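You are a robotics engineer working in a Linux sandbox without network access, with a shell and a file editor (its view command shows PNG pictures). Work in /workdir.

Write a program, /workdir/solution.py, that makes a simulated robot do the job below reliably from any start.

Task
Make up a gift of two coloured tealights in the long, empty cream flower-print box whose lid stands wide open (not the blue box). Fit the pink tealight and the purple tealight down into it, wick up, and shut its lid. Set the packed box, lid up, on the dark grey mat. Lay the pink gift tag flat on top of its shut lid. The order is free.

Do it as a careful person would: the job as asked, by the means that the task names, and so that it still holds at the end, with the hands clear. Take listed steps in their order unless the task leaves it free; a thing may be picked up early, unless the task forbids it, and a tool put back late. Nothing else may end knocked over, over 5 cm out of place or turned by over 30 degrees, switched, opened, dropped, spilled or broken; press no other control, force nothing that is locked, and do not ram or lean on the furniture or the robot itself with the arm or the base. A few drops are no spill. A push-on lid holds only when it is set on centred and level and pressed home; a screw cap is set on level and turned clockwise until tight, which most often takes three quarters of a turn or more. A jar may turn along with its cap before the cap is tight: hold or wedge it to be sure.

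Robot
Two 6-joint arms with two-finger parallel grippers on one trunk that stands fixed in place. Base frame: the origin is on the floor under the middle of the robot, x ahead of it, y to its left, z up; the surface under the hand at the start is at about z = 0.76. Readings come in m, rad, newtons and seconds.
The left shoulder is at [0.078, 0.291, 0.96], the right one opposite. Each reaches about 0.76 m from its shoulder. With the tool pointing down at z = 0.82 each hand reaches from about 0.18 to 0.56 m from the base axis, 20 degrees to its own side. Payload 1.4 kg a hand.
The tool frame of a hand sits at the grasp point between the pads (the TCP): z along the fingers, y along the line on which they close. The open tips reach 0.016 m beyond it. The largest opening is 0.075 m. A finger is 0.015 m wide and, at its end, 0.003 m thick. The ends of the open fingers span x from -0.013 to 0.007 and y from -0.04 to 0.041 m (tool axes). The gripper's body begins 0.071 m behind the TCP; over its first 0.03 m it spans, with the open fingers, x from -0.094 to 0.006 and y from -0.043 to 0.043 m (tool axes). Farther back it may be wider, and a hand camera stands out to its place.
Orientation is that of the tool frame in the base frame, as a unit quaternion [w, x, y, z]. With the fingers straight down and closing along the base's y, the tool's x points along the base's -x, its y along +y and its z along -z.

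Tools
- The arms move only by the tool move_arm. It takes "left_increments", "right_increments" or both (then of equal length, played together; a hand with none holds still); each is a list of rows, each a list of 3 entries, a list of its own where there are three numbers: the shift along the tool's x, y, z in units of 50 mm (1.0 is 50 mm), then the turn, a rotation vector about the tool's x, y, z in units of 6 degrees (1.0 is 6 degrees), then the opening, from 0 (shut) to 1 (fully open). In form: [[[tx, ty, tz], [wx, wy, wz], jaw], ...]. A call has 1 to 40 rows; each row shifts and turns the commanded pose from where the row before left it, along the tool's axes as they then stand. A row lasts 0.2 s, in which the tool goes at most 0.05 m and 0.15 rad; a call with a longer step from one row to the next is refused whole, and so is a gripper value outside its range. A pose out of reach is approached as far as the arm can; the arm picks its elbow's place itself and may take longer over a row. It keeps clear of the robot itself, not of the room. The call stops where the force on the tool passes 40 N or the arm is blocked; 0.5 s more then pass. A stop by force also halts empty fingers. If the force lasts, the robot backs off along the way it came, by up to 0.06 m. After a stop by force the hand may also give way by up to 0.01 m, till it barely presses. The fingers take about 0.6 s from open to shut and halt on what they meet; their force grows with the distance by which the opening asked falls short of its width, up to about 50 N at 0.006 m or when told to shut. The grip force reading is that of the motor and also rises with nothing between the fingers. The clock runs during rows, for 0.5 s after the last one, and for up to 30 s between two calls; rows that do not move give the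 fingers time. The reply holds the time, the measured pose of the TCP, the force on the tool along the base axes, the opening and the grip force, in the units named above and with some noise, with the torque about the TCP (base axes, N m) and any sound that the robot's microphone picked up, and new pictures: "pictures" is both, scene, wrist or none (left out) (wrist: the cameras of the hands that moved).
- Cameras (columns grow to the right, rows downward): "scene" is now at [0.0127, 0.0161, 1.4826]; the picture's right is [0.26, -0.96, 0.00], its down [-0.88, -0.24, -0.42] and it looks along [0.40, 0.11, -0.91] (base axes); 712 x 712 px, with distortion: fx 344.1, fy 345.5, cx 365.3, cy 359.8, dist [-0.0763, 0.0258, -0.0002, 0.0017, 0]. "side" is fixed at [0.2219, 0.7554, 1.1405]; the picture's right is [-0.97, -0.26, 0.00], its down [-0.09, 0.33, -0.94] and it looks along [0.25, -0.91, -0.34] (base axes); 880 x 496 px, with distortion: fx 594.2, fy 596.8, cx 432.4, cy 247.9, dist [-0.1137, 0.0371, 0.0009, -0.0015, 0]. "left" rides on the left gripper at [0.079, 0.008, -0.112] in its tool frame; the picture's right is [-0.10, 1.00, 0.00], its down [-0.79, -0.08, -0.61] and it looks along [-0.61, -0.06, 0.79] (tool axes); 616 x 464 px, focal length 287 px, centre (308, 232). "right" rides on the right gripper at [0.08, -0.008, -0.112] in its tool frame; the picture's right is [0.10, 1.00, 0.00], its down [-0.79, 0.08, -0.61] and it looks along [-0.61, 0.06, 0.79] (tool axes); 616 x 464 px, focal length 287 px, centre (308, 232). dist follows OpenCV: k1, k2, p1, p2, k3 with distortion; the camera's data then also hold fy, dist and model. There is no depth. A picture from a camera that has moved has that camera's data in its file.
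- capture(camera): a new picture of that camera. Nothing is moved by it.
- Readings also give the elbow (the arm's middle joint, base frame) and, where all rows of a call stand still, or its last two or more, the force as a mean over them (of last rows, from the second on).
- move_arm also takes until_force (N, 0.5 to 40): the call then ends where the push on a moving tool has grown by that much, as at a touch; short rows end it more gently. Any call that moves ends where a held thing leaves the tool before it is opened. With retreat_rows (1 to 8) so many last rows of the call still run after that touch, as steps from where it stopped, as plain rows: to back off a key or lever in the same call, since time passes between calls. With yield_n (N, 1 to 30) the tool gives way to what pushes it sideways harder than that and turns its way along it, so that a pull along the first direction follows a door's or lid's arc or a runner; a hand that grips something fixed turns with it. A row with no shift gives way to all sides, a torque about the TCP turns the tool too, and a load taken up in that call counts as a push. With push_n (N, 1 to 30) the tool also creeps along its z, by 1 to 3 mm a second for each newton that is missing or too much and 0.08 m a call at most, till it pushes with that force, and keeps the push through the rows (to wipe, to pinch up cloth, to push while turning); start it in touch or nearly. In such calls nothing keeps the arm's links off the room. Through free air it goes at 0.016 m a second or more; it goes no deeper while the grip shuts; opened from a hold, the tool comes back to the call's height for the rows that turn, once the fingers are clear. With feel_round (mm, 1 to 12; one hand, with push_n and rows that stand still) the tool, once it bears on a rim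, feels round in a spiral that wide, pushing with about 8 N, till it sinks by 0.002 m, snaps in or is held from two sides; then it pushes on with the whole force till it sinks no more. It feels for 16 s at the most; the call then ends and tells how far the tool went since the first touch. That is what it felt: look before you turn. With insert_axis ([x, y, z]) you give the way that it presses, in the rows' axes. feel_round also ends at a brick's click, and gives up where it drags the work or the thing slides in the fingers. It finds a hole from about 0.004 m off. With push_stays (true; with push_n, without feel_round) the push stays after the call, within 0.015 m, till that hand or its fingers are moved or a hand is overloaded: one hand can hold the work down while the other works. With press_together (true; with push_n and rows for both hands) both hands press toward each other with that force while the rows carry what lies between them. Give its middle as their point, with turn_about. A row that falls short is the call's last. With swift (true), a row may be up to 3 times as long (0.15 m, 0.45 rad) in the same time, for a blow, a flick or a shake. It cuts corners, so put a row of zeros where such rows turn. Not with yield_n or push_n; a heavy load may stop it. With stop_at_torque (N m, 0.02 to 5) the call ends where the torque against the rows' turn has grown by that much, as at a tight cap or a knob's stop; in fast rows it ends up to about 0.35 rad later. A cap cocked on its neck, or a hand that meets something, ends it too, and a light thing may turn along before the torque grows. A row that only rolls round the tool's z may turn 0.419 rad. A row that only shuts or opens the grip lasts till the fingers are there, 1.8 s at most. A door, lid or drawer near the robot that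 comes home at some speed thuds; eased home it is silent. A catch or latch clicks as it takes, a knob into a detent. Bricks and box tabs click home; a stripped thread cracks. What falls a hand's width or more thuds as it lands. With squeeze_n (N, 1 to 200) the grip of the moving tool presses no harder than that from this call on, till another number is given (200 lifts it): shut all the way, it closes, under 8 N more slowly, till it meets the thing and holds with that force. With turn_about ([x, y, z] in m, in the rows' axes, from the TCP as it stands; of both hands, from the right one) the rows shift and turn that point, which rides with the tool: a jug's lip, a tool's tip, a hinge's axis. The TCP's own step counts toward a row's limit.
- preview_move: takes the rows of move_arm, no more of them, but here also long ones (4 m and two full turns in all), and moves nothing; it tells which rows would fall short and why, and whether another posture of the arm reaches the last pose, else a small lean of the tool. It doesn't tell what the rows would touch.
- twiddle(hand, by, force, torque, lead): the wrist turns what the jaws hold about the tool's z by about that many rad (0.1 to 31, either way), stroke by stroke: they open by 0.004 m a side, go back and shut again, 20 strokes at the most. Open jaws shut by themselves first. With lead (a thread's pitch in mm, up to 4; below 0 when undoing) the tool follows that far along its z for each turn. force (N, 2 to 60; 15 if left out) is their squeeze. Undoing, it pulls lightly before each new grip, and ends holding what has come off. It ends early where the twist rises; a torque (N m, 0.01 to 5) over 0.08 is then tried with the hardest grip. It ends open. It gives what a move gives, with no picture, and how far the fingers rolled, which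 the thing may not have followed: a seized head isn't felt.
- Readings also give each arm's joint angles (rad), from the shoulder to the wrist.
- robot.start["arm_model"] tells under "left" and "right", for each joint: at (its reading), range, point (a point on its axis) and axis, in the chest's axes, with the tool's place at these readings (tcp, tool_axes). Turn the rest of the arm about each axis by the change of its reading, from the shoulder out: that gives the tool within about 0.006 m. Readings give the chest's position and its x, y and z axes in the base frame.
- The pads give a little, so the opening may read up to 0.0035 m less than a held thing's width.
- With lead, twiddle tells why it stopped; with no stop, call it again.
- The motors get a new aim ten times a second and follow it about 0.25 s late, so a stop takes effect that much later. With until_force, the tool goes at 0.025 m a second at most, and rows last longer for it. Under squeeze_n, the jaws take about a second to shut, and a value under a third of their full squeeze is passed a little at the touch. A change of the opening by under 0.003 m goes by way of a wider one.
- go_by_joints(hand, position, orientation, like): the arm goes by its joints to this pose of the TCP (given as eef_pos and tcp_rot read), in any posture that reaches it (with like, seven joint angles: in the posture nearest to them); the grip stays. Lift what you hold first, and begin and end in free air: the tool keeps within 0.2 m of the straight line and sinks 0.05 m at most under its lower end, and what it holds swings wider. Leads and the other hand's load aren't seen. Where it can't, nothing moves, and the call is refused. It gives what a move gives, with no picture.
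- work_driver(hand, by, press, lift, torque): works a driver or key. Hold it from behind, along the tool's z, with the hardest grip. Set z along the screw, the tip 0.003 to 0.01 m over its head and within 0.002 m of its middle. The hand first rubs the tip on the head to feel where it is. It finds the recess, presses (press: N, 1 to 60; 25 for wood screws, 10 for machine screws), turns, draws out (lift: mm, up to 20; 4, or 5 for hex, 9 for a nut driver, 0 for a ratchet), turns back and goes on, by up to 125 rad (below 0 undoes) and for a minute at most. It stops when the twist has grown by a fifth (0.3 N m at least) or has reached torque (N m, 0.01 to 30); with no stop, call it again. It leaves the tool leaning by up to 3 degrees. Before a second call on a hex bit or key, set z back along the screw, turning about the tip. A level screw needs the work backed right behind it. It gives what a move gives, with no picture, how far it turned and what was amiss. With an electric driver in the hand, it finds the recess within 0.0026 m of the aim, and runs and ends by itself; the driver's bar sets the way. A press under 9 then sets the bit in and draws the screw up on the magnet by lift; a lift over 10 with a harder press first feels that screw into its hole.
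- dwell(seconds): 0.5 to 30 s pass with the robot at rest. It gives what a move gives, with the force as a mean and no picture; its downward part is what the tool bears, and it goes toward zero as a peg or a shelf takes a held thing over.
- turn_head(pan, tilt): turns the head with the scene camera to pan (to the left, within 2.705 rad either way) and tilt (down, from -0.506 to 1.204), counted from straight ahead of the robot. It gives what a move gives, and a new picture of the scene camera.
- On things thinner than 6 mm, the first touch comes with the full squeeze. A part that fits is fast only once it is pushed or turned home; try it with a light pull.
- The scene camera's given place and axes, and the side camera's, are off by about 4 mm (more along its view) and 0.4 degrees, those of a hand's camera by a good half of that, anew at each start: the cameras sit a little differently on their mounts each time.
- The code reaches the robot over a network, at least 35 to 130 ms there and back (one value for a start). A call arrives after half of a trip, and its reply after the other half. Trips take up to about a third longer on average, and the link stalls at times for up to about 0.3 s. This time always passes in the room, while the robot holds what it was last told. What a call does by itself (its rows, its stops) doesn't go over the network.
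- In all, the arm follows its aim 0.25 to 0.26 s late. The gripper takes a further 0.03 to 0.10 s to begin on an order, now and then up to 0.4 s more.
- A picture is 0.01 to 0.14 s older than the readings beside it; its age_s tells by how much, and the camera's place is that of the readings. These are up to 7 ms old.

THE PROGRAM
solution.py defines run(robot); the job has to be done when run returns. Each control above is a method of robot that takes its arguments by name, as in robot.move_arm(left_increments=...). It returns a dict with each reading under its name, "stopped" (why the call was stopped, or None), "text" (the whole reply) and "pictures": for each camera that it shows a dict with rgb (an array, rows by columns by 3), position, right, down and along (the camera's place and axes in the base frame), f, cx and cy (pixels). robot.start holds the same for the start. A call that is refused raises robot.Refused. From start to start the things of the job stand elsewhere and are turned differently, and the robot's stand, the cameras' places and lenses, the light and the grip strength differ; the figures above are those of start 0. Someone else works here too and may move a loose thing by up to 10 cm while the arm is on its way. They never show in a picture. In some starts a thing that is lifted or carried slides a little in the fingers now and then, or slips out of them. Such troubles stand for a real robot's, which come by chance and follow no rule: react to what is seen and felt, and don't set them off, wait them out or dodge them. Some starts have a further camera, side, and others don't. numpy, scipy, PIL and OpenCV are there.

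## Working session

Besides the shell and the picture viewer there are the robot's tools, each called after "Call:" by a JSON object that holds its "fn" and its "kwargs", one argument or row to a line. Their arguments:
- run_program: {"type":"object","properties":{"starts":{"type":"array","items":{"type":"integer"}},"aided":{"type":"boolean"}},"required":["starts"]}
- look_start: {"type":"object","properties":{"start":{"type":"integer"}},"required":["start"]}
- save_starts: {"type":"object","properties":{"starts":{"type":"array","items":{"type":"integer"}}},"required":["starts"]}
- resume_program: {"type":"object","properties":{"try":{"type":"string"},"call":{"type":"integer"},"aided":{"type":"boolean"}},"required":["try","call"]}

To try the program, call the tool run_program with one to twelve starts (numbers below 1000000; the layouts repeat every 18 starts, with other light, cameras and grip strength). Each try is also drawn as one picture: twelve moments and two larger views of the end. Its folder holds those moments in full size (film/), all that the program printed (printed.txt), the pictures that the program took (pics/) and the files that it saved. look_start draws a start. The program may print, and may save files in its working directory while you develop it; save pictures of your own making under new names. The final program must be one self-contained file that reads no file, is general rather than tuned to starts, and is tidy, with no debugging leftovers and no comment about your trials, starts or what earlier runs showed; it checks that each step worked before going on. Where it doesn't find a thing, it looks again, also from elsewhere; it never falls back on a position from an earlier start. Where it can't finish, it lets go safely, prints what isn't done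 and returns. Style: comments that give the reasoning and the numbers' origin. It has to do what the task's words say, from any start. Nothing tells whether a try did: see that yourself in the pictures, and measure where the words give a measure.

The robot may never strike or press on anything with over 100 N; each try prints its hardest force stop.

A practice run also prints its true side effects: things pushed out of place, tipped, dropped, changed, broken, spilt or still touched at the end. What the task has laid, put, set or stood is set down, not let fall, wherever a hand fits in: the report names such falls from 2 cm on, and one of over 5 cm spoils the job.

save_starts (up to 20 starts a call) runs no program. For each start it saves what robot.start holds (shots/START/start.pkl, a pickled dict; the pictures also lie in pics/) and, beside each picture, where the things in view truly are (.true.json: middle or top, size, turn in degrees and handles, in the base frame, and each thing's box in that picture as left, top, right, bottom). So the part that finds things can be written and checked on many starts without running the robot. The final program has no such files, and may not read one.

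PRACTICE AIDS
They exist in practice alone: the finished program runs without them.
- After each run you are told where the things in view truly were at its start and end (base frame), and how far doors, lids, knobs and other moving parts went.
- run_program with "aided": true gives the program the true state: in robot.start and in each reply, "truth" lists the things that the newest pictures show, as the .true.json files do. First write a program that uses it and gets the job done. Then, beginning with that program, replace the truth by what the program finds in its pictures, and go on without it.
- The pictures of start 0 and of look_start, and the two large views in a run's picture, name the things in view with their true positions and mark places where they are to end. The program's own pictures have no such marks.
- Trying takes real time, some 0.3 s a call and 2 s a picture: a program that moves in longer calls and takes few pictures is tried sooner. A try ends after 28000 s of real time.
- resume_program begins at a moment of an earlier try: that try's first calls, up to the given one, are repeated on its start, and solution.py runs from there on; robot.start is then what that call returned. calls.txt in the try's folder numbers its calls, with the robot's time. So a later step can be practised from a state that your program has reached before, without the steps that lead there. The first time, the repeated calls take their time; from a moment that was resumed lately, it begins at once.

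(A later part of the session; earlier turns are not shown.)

```bash
cd /workdir && sed -n 1,330p src/d_job.py
```

```text
# ---------------------------------------------------------------------------------------------
# The job
# ---------------------------------------------------------------------------------------------

HEAD_POSES = ((0, 1.05), (0.45, 1.05), (-0.45, 1.05), (0, 1.2), (0, 0.85))      # pan, tilt
# A search's score for the right thing and for its best rival on the desk lie either side of these.
LEAST_SCORE = {"mat": 0.6, "box": 0.68, "tag": 0.82, "pink": 0.72, "purple": 0.76}
MOST_SURPRISE = 25      # chi-squared; six degrees of freedom pass it once in three thousand
REACH = 0.72            # from a shoulder's axis, with the hand leaning as far as it can
CARRY_HEIGHT = 0.032    # over the flat things on the desk, and low enough for a slip to do no harm
EMPTY_HEIGHT = 0.08     # over the open lid


def is_good(fit):
    """A thing in its place shows three quarters of its edges or more; one elsewhere, up to a half."""
    return fit.support >= 0.65 and fit.surprise < MOST_SURPRISE


def best_fit(world, view, name):
    """In a hand's picture edges are sought close by, and also as far off as the belief allows.

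    That is at least 20 pixels, some 10 mm, and for the box no more: its edges are too easily confused.
    """
    schedules = [(3, 2, 2, 1.5)]
    if view.q is not None:
        far = 20 if name in ("box", "fingers") else int(np.clip(3 * world.blur(view, name), 20, 90))
        schedules = [(6, 4, 3, 2.5), (far, 9, 5, 3, 2.5)]
    return best_of(world.fit(view, name, reaches) for reaches in schedules)


def best_of(fits):
    return max(fits, key=lambda fit: (is_good(fit), fit.support))


class Job:
    def __init__(self, robot):
        self.robot = robot
        self.arms = {side: Arm(robot, side) for side in SIDES}
        self.world = World()
        self.calibrated = False
        self.packed = {}        # the tealights seen to sit in the box: their poses in its frame
        self.grip = None        # by which the held thing was taken
        self.origin = None      # where it lay
        self.bench = None       # where the open box was set down to be packed
        self.overview = None    # the last picture of the whole desk

    # ----- moving

    def tool(self, side):
        return self.world.tool(side, self.arms[side].q)

    def held(self, side):
        return next((name for name, holder in self.world.holder.items() if holder == side), None)

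    def line(self, side, *tools, step, pressing=False):
        """Take the tool straight through these true poses, by step a row."""
        tools = [self.tool(side), *tools]
        path = [self.world.readings(side, tool)[0] for a, b in zip(tools, tools[1:]) for tool in between(a, b, step)]
        self.arms[side].follow(np.clip(path, JOINT_LOW + 0.02, JOINT_HIGH - 0.02), pressing)
        self.world.note_posture(side, self.arms[side].q)

    def travel(self, side, goal):
        """Swing the joints evenly to the goal; rise over what is in the way and swerve round the chest."""
        world, name, start = self.world, self.held(side), self.tool(side)
        points, floor, step = hand_points(self.arms[side].jaw * FULL_OPENING), EMPTY_HEIGHT, 0.04
        if name:
            points = np.vstack([hand_points(self.arms[side].opening),
                                apply(world.hold(name), thing_points(name, world.lid))])
            floor, step = CARRY_HEIGHT, 0.02
        first, last = self.arms[side].q, world.readings(side, goal)[0]
        tools, detours = [], []
        for t in np.linspace(0, 1, 2 + int(np.abs(last - first).max() / (2 * step))):
            tool = world.tool(side, first + (last - first) * t)
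            tool[2, 3] = start[2, 3] + (goal[2, 3] - start[2, 3]) * t
            detour = Z * max(0, TABLE + floor - apply(tool, points)[:, 2].min())
            for _ in range(40):     # 12 mm is the arm's error in motion
                there = shifted(tool, detour)
                cramped = min(plate_gap(apply(there, points)), body_gap(side, world.readings(side, there)[0])) < 0.012
                if not cramped and world.gap(apply(there, points)) > 0.012:
                    break
                detour = detour + (X if cramped else Z) * 0.005
            tools.append(tool)
            detours.append(detour)
        self.line(side, *(shifted(tool, np.max(detours[max(0, k - 1):k + 2], axis=0)) for k, tool in enumerate(tools)),
                  goal, step=step)

    def park(self, side):
        """Out to its side and 0.2 m over the desk, an arm hides nothing and is clear of the other."""
        swing = SIDES[side] * 70 * DEG
        tool = hand_pose(apply(pose(shoulder(side), Z * swing), X * 0.27), swing, 0)
        if np.linalg.norm(self.tool(side)[:3, 3] - tool[:3, 3]) > 0.03:
            self.travel(side, tool)

    def use(self, side):
        for other in SIDES:
            if other != side:
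                self.park(other)

    # ----- seeing

    def hand_view(self, side):
        """A still row lets the arm come to rest, since the picture is older than the readings."""
        arm = self.arms[side]
        reply = arm.send([[[0, 0, 0], [0, 0, 0], arm.jaw]], pictures="wrist")
        self.world.note_posture(side, arm.q)
        return View(side, reply["pictures"][side], arm.q, arm.opening)

    def support_height(self, name, place):
        """The height of what lies under a place, and how unsure that is: the pad is not mapped."""
        world = self.world
        if name == "tag" and "box" in world.anchor and not self.lid_open():
            if np.all(np.abs(apply(inverse(world.thing("box")), place[:3, 3])[:2]) < np.array(BOX[:2]) / 2):
                return world.thing("box")[2, 3] + HINGE[2] + WALL, 0.002
        if name == "mat":
            return TABLE, 0.0005
        if "mat" in world.anchor:
            if np.all(np.abs(apply(inverse(world.thing("mat")), place[:3, 3])[:2]) < np.array(MAT[:2]) / 2):
                return TABLE + MAT[2], 0.002
        return TABLE + PAD / 2, 0.003

    def believe(self, fit):
        """Take a thing's edges into the belief if they are where the belief allows."""
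        if is_good(fit):
            self.world = fit.world
        return is_good(fit)

    def refit(self, view, name):
        return self.believe(best_fit(self.world, view, name))

    def lid_fits(self, view, angles):
        """The box fitted with its lid starting from each of these angles, in degrees."""
        for angle in angles:
            world = self.world.fork()
            world.put("box", world.thing("box"), (0.004, 0.004, 0.0007, 0.005, 0.005, 0.05, 0.1), angle * DEG)
            yield best_fit(world, view, "box")

    def supposing(self, name, place):
        """A copy of the belief in which a thing lies roughly at this place."""
        world, tilt = self.world.fork(), 0.004 if name == "mat" else 0.03
        height, spread = self.support_height(name, place)
        world.put(name, pose((*place[:2, 3], height), Z * yaw_of(place)), (0.02, 0.02, spread, tilt, tilt, 0.2, 0.1))
        return world

    def sightings(self, view, name, centre, reach, least, heading=None):
        """Fits at the places that a search proposes, each as if the thing had been put there anew."""
        camera = self.world.camera(view)
        foot = self.world.thing(name)[2, 3] if name in self.world.anchor else TABLE + PAD / 2
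        for score, place in search(view, camera, name, centre, reach, foot, self.world.lid, heading):
            if score > least and min(distance(place, pose(shoulder(side))) for side in SIDES) < REACH:
                # The search took the height for granted, so slide along the ray to the right one.
                rise = self.support_height(name, place)[0] - foot
                place[:3, 3] += (place[:3, 3] - camera[:3, 3]) * rise / (foot - camera[2, 3])
                yield best_fit(self.supposing(name, place), view, name)

    def locate(self, view, name):
        """A known thing is where it was, or within the 10 cm by which someone may have moved it."""
        if name not in self.world.anchor:
            return any(map(self.believe, self.sightings(view, name, (0.42, 0), 0.62, LEAST_SCORE[name])))
        place, stay = self.world.thing(name), best_fit(self.world, view, name)
        fits = [stay._replace(support=stay.support + 0.15)]     # a new place must be clearly better
        if stay.support < 0.85 or not is_good(stay):
            # Mat and box may hide each other by half, and close by they have no rivals.
            least = LEAST_SCORE[name] * (0.55 if name in ("mat", "box") else 1)
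            fits += self.sightings(view, name, place[:2, 3], 0.13, least, yaw_of(place))
        return self.believe(best_of(fits))

    def loosen(self, name, shift, foot=None):
        """Allow for what a touch may have done to a thing, which still lies level on its support."""
        place = self.world.thing(name)
        place = pose((*place[:2, 3], place[2, 3] if foot is None else foot), Z * yaw_of(place))
        self.world.put(name, place, [shift, shift, 0.0007, 0.005, 0.005, shift / 0.08, 0.1])

    def see_held(self, view, name):
        """Between flat pads a thing can slide and pivot, but not move along their line."""
        hold, side = self.world.hold(name), self.world.holder[name]
        closing = np.abs(hold[1, :3])
        for slid in (1, 4):
            shift = slid * np.array([0.0015, 0.0015, 0.0025]) * (1 - closing) + 0.0005
            self.world.put(name, hold, [*shift, *(0.02 + slid * 0.06 * closing), 0.1], holder=side)
            if self.refit(view, name):
                return True
        return False

    def look(self, side, *wanted):
        """Update all that the hand's camera shows. A wanted thing must be there, and not have moved."""
        view, name = self.hand_view(side), self.held(side)
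        if name and not self.see_held(view, name):
            raise Setback(f"the {name} is not seen in the hand")
        lying = [name for name in THINGS if name in self.world.anchor and self.world.holder[name] is None]
        for name in sorted(lying, key=lambda name: name in wanted):
            before = self.world.thing(name)
            found = self.refit(view, name)
            if name in wanted and not found:        # a small shift, the arm's or its own, is simply followed
                self.loosen(name, 0.005)
                found = self.refit(view, name)
                if name == "box" and self.lid_open() and not found:
                    found = self.believe(best_of(self.lid_fits(view, range(75, 136, 15))))
            if name in wanted and not (found and distance(before, self.world.thing(name)) < 0.015):
                raise Setback(f"the {name} is not where it was")
        return view

    def desk_views(self):
        """Pictures of the desk: from the head turned several ways, then from each hand."""
        for pan, tilt in HEAD_POSES:
            view = View("scene", self.robot.turn_head(pan=pan, tilt=tilt)["pictures"]["scene"])
            if (pan, tilt) == HEAD_POSES[0]:
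                self.overview = view
            yield view
        for side, sign in SIDES.items():
            for swing in (25, -15, -50):
                tip = apply(pose(shoulder(side), Z * sign * swing * DEG), (0.3, 0, -0.03))
                self.travel(side, hand_pose(tip, sign * swing * DEG, 0))
                yield self.hand_view(side)
            self.park(side)

    def survey(self):
        """With both arms out of the way, find everything that is not packed."""
        for side in SIDES:
            self.park(side)
        missing = [name for name in THINGS if name not in self.packed]
        for view in self.desk_views():
            for _ in range(2):      # a thing that is found explains what it hides of the others
                missing = [name for name in missing if not self.locate(view, name)]
            if not missing:
                return
        for name in missing:
            self.world.forget(name)
        raise Setback("not found: " + ", ".join(missing))

    def doubt(self):
        """Forget what was learnt of arms and cameras, and keep only roughly where the things are."""
        old, self.world, self.calibrated = self.world, World(self.world.lid), False
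        for name in THINGS:
            if name in old.anchor:
                self.world = self.supposing(name, old.thing(name))

    def calibrate(self, side):
        """The open fingers show the camera's mount, and the level mat shows the joints' offsets.

        Three postures as unlike as can be tell the offsets apart. Until then the hand may be
        0.03 m off, so it keeps well over the desk.
        """
        self.use(side)
        self.arms[side].jaw = 1.0
        options = viewpoints(self.world, side, self.world.thing("mat")[:3, 3], 0.1)
        options = options or viewpoints(self.world, side, self.world.thing("tag")[:3, 3], 0.1)
        visited, views = [self.arms[side].q], []
        for _ in range(3 if options else 0):
            q, tool = max(options, key=lambda option: min(np.linalg.norm(option[0] - q) for q in visited))
            visited.append(q)
            self.travel(side, tool)
            views.append(self.look(side))
        # The dark fingers show best where the mat is not behind them.
        for view in sorted(views, key=lambda view: -best_fit(self.world, view, "fingers").support)[:1]:
            self.refit(view, "fingers")

    # ----- handling

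    def take(self, side, name, grip, tool):
        """Look twice on the way down, since the thing may be moved until the last moment."""
        arm = self.arms[side]

        def over(height):
            return shifted(self.world.thing(name) @ tool, Z * height)

        self.use(side)
        arm.jaw = grip.opening / FULL_OPENING
        self.travel(side, over(LOOK_HEIGHT))
        self.look(side, name)
        self.line(side, over(NEAR_HEIGHT), step=0.01)
        self.look(side, name)
        self.settle(side, over(NEAR_HEIGHT))
        self.line(side, over(-grip.press), step=0.005, pressing=grip.press > 0)
        arm.grip(0, squeeze_n=grip.squeeze)
        if abs(arm.opening - grip.width) > 0.004:       # the pads give by up to 3.5 mm
            self.loosen(name, 0.005)
            raise Setback(f"the {name} is not between the fingers")
        self.grip, self.origin, lifted = grip, self.world.thing(name), over(0.034)
        hold = inverse(self.tool(side)) @ self.world.thing(name) @ tool @ inverse(grip.tool)
        hold[1, 3] = inverse(grip.tool)[1, 3]           # the closing jaws have centred it
        self.world.put(name, hold, [0] * 7, holder=side)
        self.line(side, lifted, step=0.007)
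        self.look(side)

    def settle(self, side, tool):
        """Correct a small error while nothing touches; under 1.5 mm the friction makes it a lottery."""
        for _ in range(2):
            error = inverse(self.tool(side)) @ tool
            if np.linalg.norm(error[:3, 3]) > 0.0015 or np.linalg.norm(turn_of(error)) > 1 * DEG:
                self.line(side, tool, step=0.003)

    def release(self, side, foot):
        """Open a little and draw back: from a tealight along the tilted fingers, else straight up."""
        name = self.held(side)
        self.loosen(name, 0.003, foot)
        self.arms[side].grip(self.grip.release)
        tool = self.tool(side)
        self.line(side, shifted(tool, (-tool[:3, 2] if name in LIGHTS else Z) * 0.05), step=0.01)

    def put(self, side, name, goals):
        """Aim the thing, not the hand: each look shows anew how it sits in the fingers."""
        goal = best_put(self.world, side, name, self.grip._replace(tool=inverse(self.world.hold(name))), goals)[1]
        if goal is None:
            raise Setback(f"the {name} cannot be put down as it is held")
        wanted = [goal.parent] if goal.parent else []

        def at(shift):
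            return shifted(place_of(self.world, goal)[0], shift) @ inverse(self.world.hold(name))

        self.travel(side, at(place_of(self.world, goal)[1]))
        self.look(side, *wanted)
        near = Z * (NEAR_HEIGHT if name in LIGHTS else 0.01)    # a tealight's goal is 15 mm under the rim
        self.line(side, at(near + Z * 0.006), at(near), step=0.006)
        self.look(side, *wanted)
        self.settle(side, at(near))
        self.line(side, at(-Z * (0 if goal.parent == "box" and name in LIGHTS else 0.001)), step=0.003, pressing=True)
        self.release(side, place_of(self.world, goal)[0][2, 3])
        if goal.parent:
            self.loosen(goal.parent, 0.002)

    def carry(self, name, goals):
        """Carry a thing to the best of the goals and tell by which hand; or to a stop on the way."""
        takes = takes_for(self.world, name)
        take = direct = best_carry(self.world, name, takes, goals)[1]
        if direct is None:
            take, goals = self.plan_stop(name, takes, goals)
        _, side, grip, tool = take
        self.take(side, name, grip, tool)
        self.put(side, name, goals)
```

```bash
cd /workdir && sed -n '331,$p' src/d_job.py; cat dev/tail.py
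```

```text
        return side if direct else None

    def bare_places(self, name):
        """Forty places on the bare desk, near the middle, with room for the fingers round the thing."""
        headings = [0] if name in LIGHTS else range(0, 360 if name == "box" else 180, 30)
        places = [pose((x, y, TABLE), Z * heading * DEG) for x in np.arange(0.24, 0.47, 0.04)
                  for y in np.arange(-0.28, 0.41, 0.04) for heading in headings]
        points = thing_points(name, self.world.lid)
        room = self.overview.room(self.world.camera(self.overview), np.array([apply(p, points) for p in places]))
        places = [place for place, least in zip(places, room.min(axis=1)) if least > 0.022]
        return sorted(places, key=lambda place: distance(place, pose((0.32, 0, 0))))[:40]

    def plan_stop(self, name, takes, goals):
        """The take and the goals for a stop from where a hand can bring the thing to its goals."""
        best = math.inf, None, None
        for place in self.bare_places(name):
            stops = [Goal(None, place @ turn, Z * 0.03, 0) for turn in turns_for(name)]
            cost, take = best_carry(self.world, name, takes, stops)
            if cost < best[0]:
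                future = self.world.fork()
                future.put(name, place, [0] * 7)
                cost += best_carry(future, name, takes_for(future, name), goals)[0]
            if cost < best[0]:
                best = cost, take, stops
        if best[1] is None:
            raise Setback(f"no hand can bring the {name} to its place")
        return best[1:]

    def free_hands(self):
        """Set a held thing back where it was taken, open the jaws a little and rise."""
        for side, arm in self.arms.items():
            name = self.held(side)
            if name and self.is_held(side):
                tool = self.origin @ inverse(self.world.hold(name))
                self.travel(side, shifted(tool, Z * 0.03))
                self.line(side, shifted(tool, -Z * 0.001), step=0.004, pressing=True)
                self.release(side, self.origin[2, 3])
            elif name:      # it has slipped out and lies somewhere below
                self.loosen(name, 0.02, self.support_height(name, self.world.thing(name))[0])
            if arm.jaw == 0:
                arm.grip(arm.opening + 0.012)

    def is_held(self, side):
        arm = self.arms[side]
        arm.grip(0)
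        return not arm.lost and abs(arm.opening - self.grip.width) < 0.004

    # ----- the steps

    def lid_open(self):
        return self.world.lid != 0

    def in_frame(self, parent, name):
        return inverse(self.world.thing(parent)) @ self.world.thing(name)

    def box_is_set(self):
        """Its middle is well inside the mat, whose half width is 0.05 m, and it stands level."""
        box = self.in_frame("mat", "box")
        return math.hypot(*box[:2, 3]) < 0.03 and tilt_of(box) < 4 * DEG

    def tag_is_laid(self):
        """Its middle is over the inner half of the lid, at the lid's height, and it lies flat."""
        tag = self.in_frame("box", "tag")
        return (abs(tag[0, 3]) < 0.04 and abs(tag[1, 3]) < 0.01 and abs(tag[2, 3] - HINGE[2]) < 0.006
                and tilt_of(tag) < 6 * DEG)

    def set_box(self):
        """On the mat; but where that is too near the chest for the work, the open box goes to the desk."""
        lights = [name for name in LIGHTS if name not in self.packed]
        goals = box_goals(self.world, mat_goals(self.world.thing("mat")), lights + ["tag"])
        if not goals and self.lid_open():
            goals = box_goals(self.world, [Goal(None, place, Z * 0.03, 0) for place in self.bare_places("box")], lights)
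        if not goals:
            raise Setback("there is no place for the box where the hands can work")
        if self.carry("box", goals):
            self.bench = self.world.thing("box")

    def inspect(self, *names):
        """Note which of these tealights sit flat on the box's floor.

        Seen aslant over the front wall, one that rides high shows out of line with the walls.
        """
        box, options = self.world.thing("box"), []
        for side in SIDES:
            for q, tool in viewpoints(self.world, side, box[:3, 3], 0.075):
                eye = apply(inverse(box) @ tool, HAND_BALLS[0, :3])
                cost = np.linalg.norm(eye - (0, 0.1, 0.14)) + 0.02 * np.linalg.norm(q - self.arms[side].q)
                options.append((cost, side, tool))
        _, side, tool = min(options, key=lambda option: option[0])
        self.use(side)
        self.arms[side].jaw = 1.0
        self.travel(side, tool)
        for name in names:
            self.world.forget(name)
            self.packed.pop(name, None)
        view = self.look(side, "box")
        box = self.world.thing("box")
        for name in names:
            score, place = search(view, self.world.camera(view), name, box[:2, 3], 0.09, box[2, 3] + WALL, 0)[0]
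            self.world.put(name, place, (0.005, 0.003, 0.004, 0.1, 0.1, 0, 0))
            if score < 0.4 or not self.refit(view, name):
                self.world.forget(name)
                continue
            light = self.in_frame("box", name)
            # Lying on a wall, it would be 19 mm higher on that side.
            if abs(light[0, 3]) < 0.066 and abs(light[1, 3]) < 0.005 and light[2, 3] < 0.005 and tilt_of(light) < 10 * DEG:
                self.packed[name] = light
                self.world.forget(name)

    def pack(self, name):
        if np.all(np.abs(self.in_frame("box", name)[:2, 3]) < np.array(BOX[:2]) / 2):
            self.inspect(name)      # it has slipped into the box, perhaps well
            if name not in self.world.anchor:
                return
        landings = [LANDING, -LANDING]
        for other in self.packed.values():      # a tealight and a finger's room from the other one
            landings = [x for x in (other[0, 3] + 2 * LANDING, other[0, 3] - 2 * LANDING) if abs(x) < 0.05]
            landings = landings or [-math.copysign(0.05, other[0, 3])]
        if self.carry(name, light_goals(landings, (0, 0.002, 0.004))):
            self.inspect(name, *self.packed)

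    def shut_lid(self):
        """One fingertip swings the lid over and presses it home; the other passes before the box."""
        _, side, tool = best_lid_hand(self.world)
        if side is None:
            raise Setback("no hand reaches the lid")
        arm = self.arms[side]

        def at(shift):
            return self.world.thing("box") @ shifted(tool, shift)

        self.use(side)
        arm.jaw = 1.0
        self.travel(side, at(LID_PATH[0]))
        self.look(side, "box")
        self.settle(side, at(LID_PATH[0]))
        self.line(side, at(LID_PATH[1]), step=0.008)
        arm.heard = ""
        self.line(side, *map(at, LID_PATH[2:]), step=0.004, pressing=True)
        if "click" not in arm.heard:
            self.line(side, at(LID_PATH[-1] - Z * 0.004), step=0.002, pressing=True)
        self.line(side, at(LID_PATH[-1] + Z * 0.06), step=0.01)
        # A lid that has not caught may stand anywhere; the angle that fits the picture best tells.
        angles = [0] if "click" in arm.heard else range(0, 136, 15)
        self.world = best_of(self.lid_fits(self.hand_view(side), angles)).world
        self.loosen("box", 0.002)

    def lay_tag(self):
        side = self.carry("tag", tag_goals())
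        if side:
            self.look(side, "tag")

    def to_do(self):
        """What is still to be done, in order: (words, step)."""
        if not all(name in self.world.anchor or name in self.packed for name in THINGS):
            return [("finding all the things", self.survey)]
        at_hand = self.bench is not None and distance(self.bench, self.world.thing("box")) < 0.02
        steps = [("bringing the open box within reach", self.set_box, at_hand or not self.lid_open())]
        steps += [(f"packing the {name} tealight", lambda name=name: self.pack(name), name in self.packed)
                  for name in LIGHTS]
        steps += [("shutting the lid", self.shut_lid, not self.lid_open()),
                  ("setting the box on the mat", self.set_box, self.box_is_set()),
                  ("laying the tag on the lid", self.lay_tag, self.tag_is_laid())]
        return [(words, step) for words, step, done in steps if not done]


def run(robot):
    job = Job(robot)
    setbacks = 0
    for _ in range(30):
        try:
            job.free_hands()
            if setbacks == 3:       # three in a row are no chance, so the belief is at fault
                job.doubt()
            job.survey()
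            if not job.calibrated:
                for side in SIDES:
                    job.calibrate(side)
                job.calibrated = True
                job.survey()
            steps = job.to_do()
            if not steps:
                print("The gift is made up.")
                return
            steps[0][1]()
            setbacks = 0
        except (Setback, robot.Refused) as setback:
            print("Looking afresh:", setback)
            setbacks += 1
            if setbacks == 6:
                break
    for step in (job.free_hands, lambda: job.park("left"), lambda: job.park("right")):
        try:
            step()
        except (Setback, robot.Refused) as setback:
            print("While letting go:", setback)
    print("Not done:", "; ".join(words for words, _ in job.to_do()))


# ===== DEV LOGGING (not part of the final program)
import pickle, time, traceback, builtins
np.set_printoptions(precision=1, suppress=True, linewidth=220)
_OUT = open('out.txt', 'w'); _LOG = []; _ST = {'t': 0, 'n': 0, 'truth': None, 'job': None}
def _say(*a): _OUT.write(' '.join(map(str, a)) + '\n'); _OUT.flush()
def print(*a): builtins.print(*a); _say('PRINT', *a)
class _Robot:
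    def __init__(s, r): s.r = r; s.start = r.start; s.Refused = r.Refused
    def __getattr__(s, k):
        def f(**kw):
            o = getattr(s.r, k)(**kw); _ST['n'] += 1; _ST['t'] = o.get('t', _ST['t']); _ST['o'] = o
            if o.get('pictures'): _ST['truth'] = o.get('truth')
            if o.get('heard') or o.get('stopped'): _say('   !!', _ST['n'], o.get('heard'), o.get('stopped'))
            for l in o.get('text', '').split('\n'):
                if not l.startswith(('left_', 'right_', 'chest', 't:', 'head', 'left joints', 'right joints', 'picture')) and l.strip(): _say('   TEXT', _ST['n'], l[:250])
            return o
        return f
def _wrap(cls, name, before=None, after=None):
    f = getattr(cls, name)
    def g(s, *a, **k):
        b = before(s, *a, **k) if before else None
        r = f(s, *a, **k)
        if after: after(s, r, b, *a, **k)
        return r
    setattr(cls, name, g)
for _n in ('survey', 'calibrate', 'set_box', 'pack', 'inspect', 'shut_lid', 'lay_tag', 'release', 'plan_stop'):
    _wrap(Job, _n, lambda s, *a, _n=_n, **k: _say(f"== {_n} {[x for x in a if isinstance(x,str)]} call {_ST['n']} t={_ST['t']:.0f}"))
_wrap(Job, 'take', lambda s, side, name, grip, tool: _say(f"== take {side} {name} lean {math.degrees(math.acos(-grip.tool[2,2])):.0f} at {grip.tool[:3,3]*1000} call {_ST['n']}"))
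_wrap(Job, 'put', lambda s, side, name, goals: _say(f"== put {side} {name} call {_ST['n']}"))
def _line(s, r, b, side, *tools, **k):
    T = s.tool(side); G = tools[-1]
    _say(f"   {_ST['n']} line {side[0]} to {G[:3,3]*1000} err {(T[:3,3]-G[:3,3])*1000} rot {turn_of(T@inverse(G))/DEG} f {_ST['o'][side+'_ft_force']} w {s.arms[side].opening}")
_wrap(Job, 'line', None, _line)
_wrap(Arm, 'grip', lambda s, *a, **k: forward(s.side, s.q), lambda s, r, b, *a, **k: _say(f"   {_ST['n']} grip {a} -> {s.opening} moved {(forward(s.side, s.q) - b)[:3,3]*1000} f {_ST['o'][s.side+'_ft_force']}"))
def _truth(name, near):
    n = {'mat': 'piercing mat', 'box': 'flowered gift box', 'tag': 'chipboard tag'}.get(name, 'tealight')
    c = [t for t in _ST['truth'] or [] if t['name'] == n and 'centre' in t]
    if not c: return ''
    t = min(c, key=lambda t: np.linalg.norm(np.array(t['centre'][:2]) - near[:2, 3]))
    return f"truth-est {(np.r_[t['centre'][:2], t['foot_top_z'][0]] - near[:3,3])*1000} tilt {t.get('tilt')}"
_best_fit = best_fit
def best_fit(s, view, name):
    r = _best_fit(s, view, name)
    r.seen >= 10 and _say(f"      fit {_ST['n']} {view.camera} {name} {r.support:.2f}/{r.seen} s{r.surprise:.0f}" + ('' if name == 'fingers' else
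      f" d {(r.world.thing(name)[:3,3]-s.thing(name)[:3,3])*1000} at {r.world.thing(name)[:3,3]*1000} tilt {tilt_of(r.world.thing(name))/DEG:.1f}" + (f" yaw {yaw_of(r.world.thing(name))/DEG:.1f}" if name not in LIGHTS else '') + (f" lid {r.world.lid/DEG:.0f}" if name == 'box' else '') + ' ' + _truth(name, r.world.thing(name))) + ('' if is_good(r) else ' BAD'))
    return r
_search = search
def search(view, cam, kind, *a, **k):
    r = _search(view, cam, kind, *a, **k); _say(f"      search {kind}", *[f"{s:.2f}@{p[0,3]:.3f},{p[1,3]:.3f}" for s, p in r]); return r
def _keep(s, r, b, *a, **k): _LOG.append((_ST['n'], r.camera, r.q, r.opening, s.world.fork().__dict__, dict(s.packed), _ST['truth']))
_wrap(Job, 'hand_view', None, _keep)
_wrap(Job, 'inspect', None, lambda s, r, b, *a: _say('   packed', {k: (v[:3, 3] * 1000, round(tilt_of(v) / DEG, 1)) for k, v in s.packed.items()}))
_run = run
def run(robot):
    t0 = time.process_time()
    try: _run(_Robot(robot))
    except Exception: _say(traceback.format_exc()); raise
    finally: _say(f"END t={_ST['t']:.0f} cpu={time.process_time()-t0:.0f}"); pickle.dump(_LOG, open('worlds.pkl', 'wb'))
```

```bash
cd /workdir && ls runs | tail -8 && sed -n 262,275p src/b_vision.py && grep -n "==\|PRINT\|TEXT\|!!" runs/025_start3/out.txt | cut -c1-220
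```

```text
023_start1
023_start4
023_start8
024_start0
025_start0
025_start1
025_start3
025_start8
    size = 2 * round(reach / step) + 1
    ticks = (np.arange(size + 2 * pad) - pad - size // 2) * step
    cells = np.dstack(np.meshgrid(centre[0] + ticks, centre[1] + ticks, indexing="ij"))
    like, layers = view.likeness(kind), {}

    def layer(height):
        if height not in layers:
            pixels = view.project(camera_pose, np.dstack([cells, np.full(cells.shape[:2], foot + height)]))
            grey = cv2.GaussianBlur(view.pick(view.bright, pixels), (0, 0), 0.6)
            seen = cv2.erode(view.pick(view.clear, pixels), np.ones((5, 5)))
            colour = view.flowers(pixels, step) if kind == "box" and not lid else view.pick(like, pixels)
            layers[height] = colour, [g * seen for g in np.gradient(grey)]
        return layers[height]

1:== survey [] call 0 t=0
14:== calibrate ['left'] call 3 t=12
27:== calibrate ['right'] call 10 t=41
41:== survey [] call 18 t=75
48:== set_box [] call 20 t=84
49:== take left box lean 15 at [-80.5  -1.7  22.5] call 20
62:== put left box call 29
72:== release ['left'] call 36 t=121
75:== survey [] call 38 t=124
85:== pack ['pink'] call 41 t=137
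86:== take right pink lean 15 at [-3.1  0.  22.5] call 41
91:PRINT Looking afresh: the pink is not where it was
92:== survey [] call 43 t=144
103:== pack ['pink'] call 45 t=151
104:== take right pink lean 20 at [-4.  0. 22.] call 45
109:PRINT Looking afresh: the pink is not where it was
110:== survey [] call 47 t=158
121:== pack ['pink'] call 49 t=164
122:== take right pink lean 20 at [-4.  0. 22.] call 49
127:PRINT Looking afresh: the pink is not where it was
128:== survey [] call 51 t=171
143:== calibrate ['left'] call 57 t=184
155:== calibrate ['right'] call 63 t=207
157:   TEXT 65 right hand out of reach, approached as far as the arm can: row 39 (row 39: the arm would meet the robot's body; short by 0.019 m and 0.035 rad)
158:PRINT Looking afresh: the right arm stopped: it fell short
159:== survey [] call 66 t=222
181:== calibrate ['left'] call 76 t=245
196:== calibrate ['right'] call 83 t=268
210:== survey [] call 92 t=307
229:== pack ['pink'] call 95 t=318
230:== take right pink lean 20 at [-4.  0. 22.] call 95
241:== put right pink call 105
253:== release ['right'] call 112 t=350
256:== inspect ['pink'] call 114 t=354
263:== survey [] call 116 t=357
272:== pack ['purple'] call 118 t=366
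273:== take left purple lean 15 at [-3.1  0.  22.5] call 118
283:== put left purple call 127
303:== release ['left'] call 135 t=405
306:== inspect ['purple', 'pink'] call 137 t=409
316:== survey [] call 141 t=428
323:== shut_lid [] call 143 t=437
329:   !! 148 click None
330:   TEXT 148 heard: click
334:== survey [] call 150 t=456
342:== lay_tag [] call 152 t=463
343:== take right tag lean 0 at [-0.  0. 16.] call 152
353:== put right tag call 161
359:PRINT Looking afresh: the box is not where it was
361:   !! 166 None stopped in row 8 (right hand): the held thing left the tool; the commanded pose is now the measured one
362:   TEXT 166 stopped in row 8 (right hand): the held thing left the tool; the commanded pose is now the measured one
363:PRINT Looking afresh: the right arm stopped: stopped in row 8 (right hand): the held thing left the tool; the commanded pose is now the measured one
366:== survey [] call 168 t=502
377:== lay_tag [] call 170 t=510
378:== plan_stop ['tag'] call 170 t=510
379:PRINT Looking afresh: no hand can bring the tag to its place
380:== survey [] call 170 t=510
388:== calibrate ['left'] call 171 t=511
404:== calibrate ['right'] call 179 t=544
421:== survey [] call 187 t=578
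430:== lay_tag [] call 189 t=587
431:== take left tag lean 0 at [-0.  0. 16.] call 189
447:== put left tag call 198
458:== release ['left'] call 203 t=613
464:== survey [] call 206 t=617
471:PRINT The gift is made up.
```

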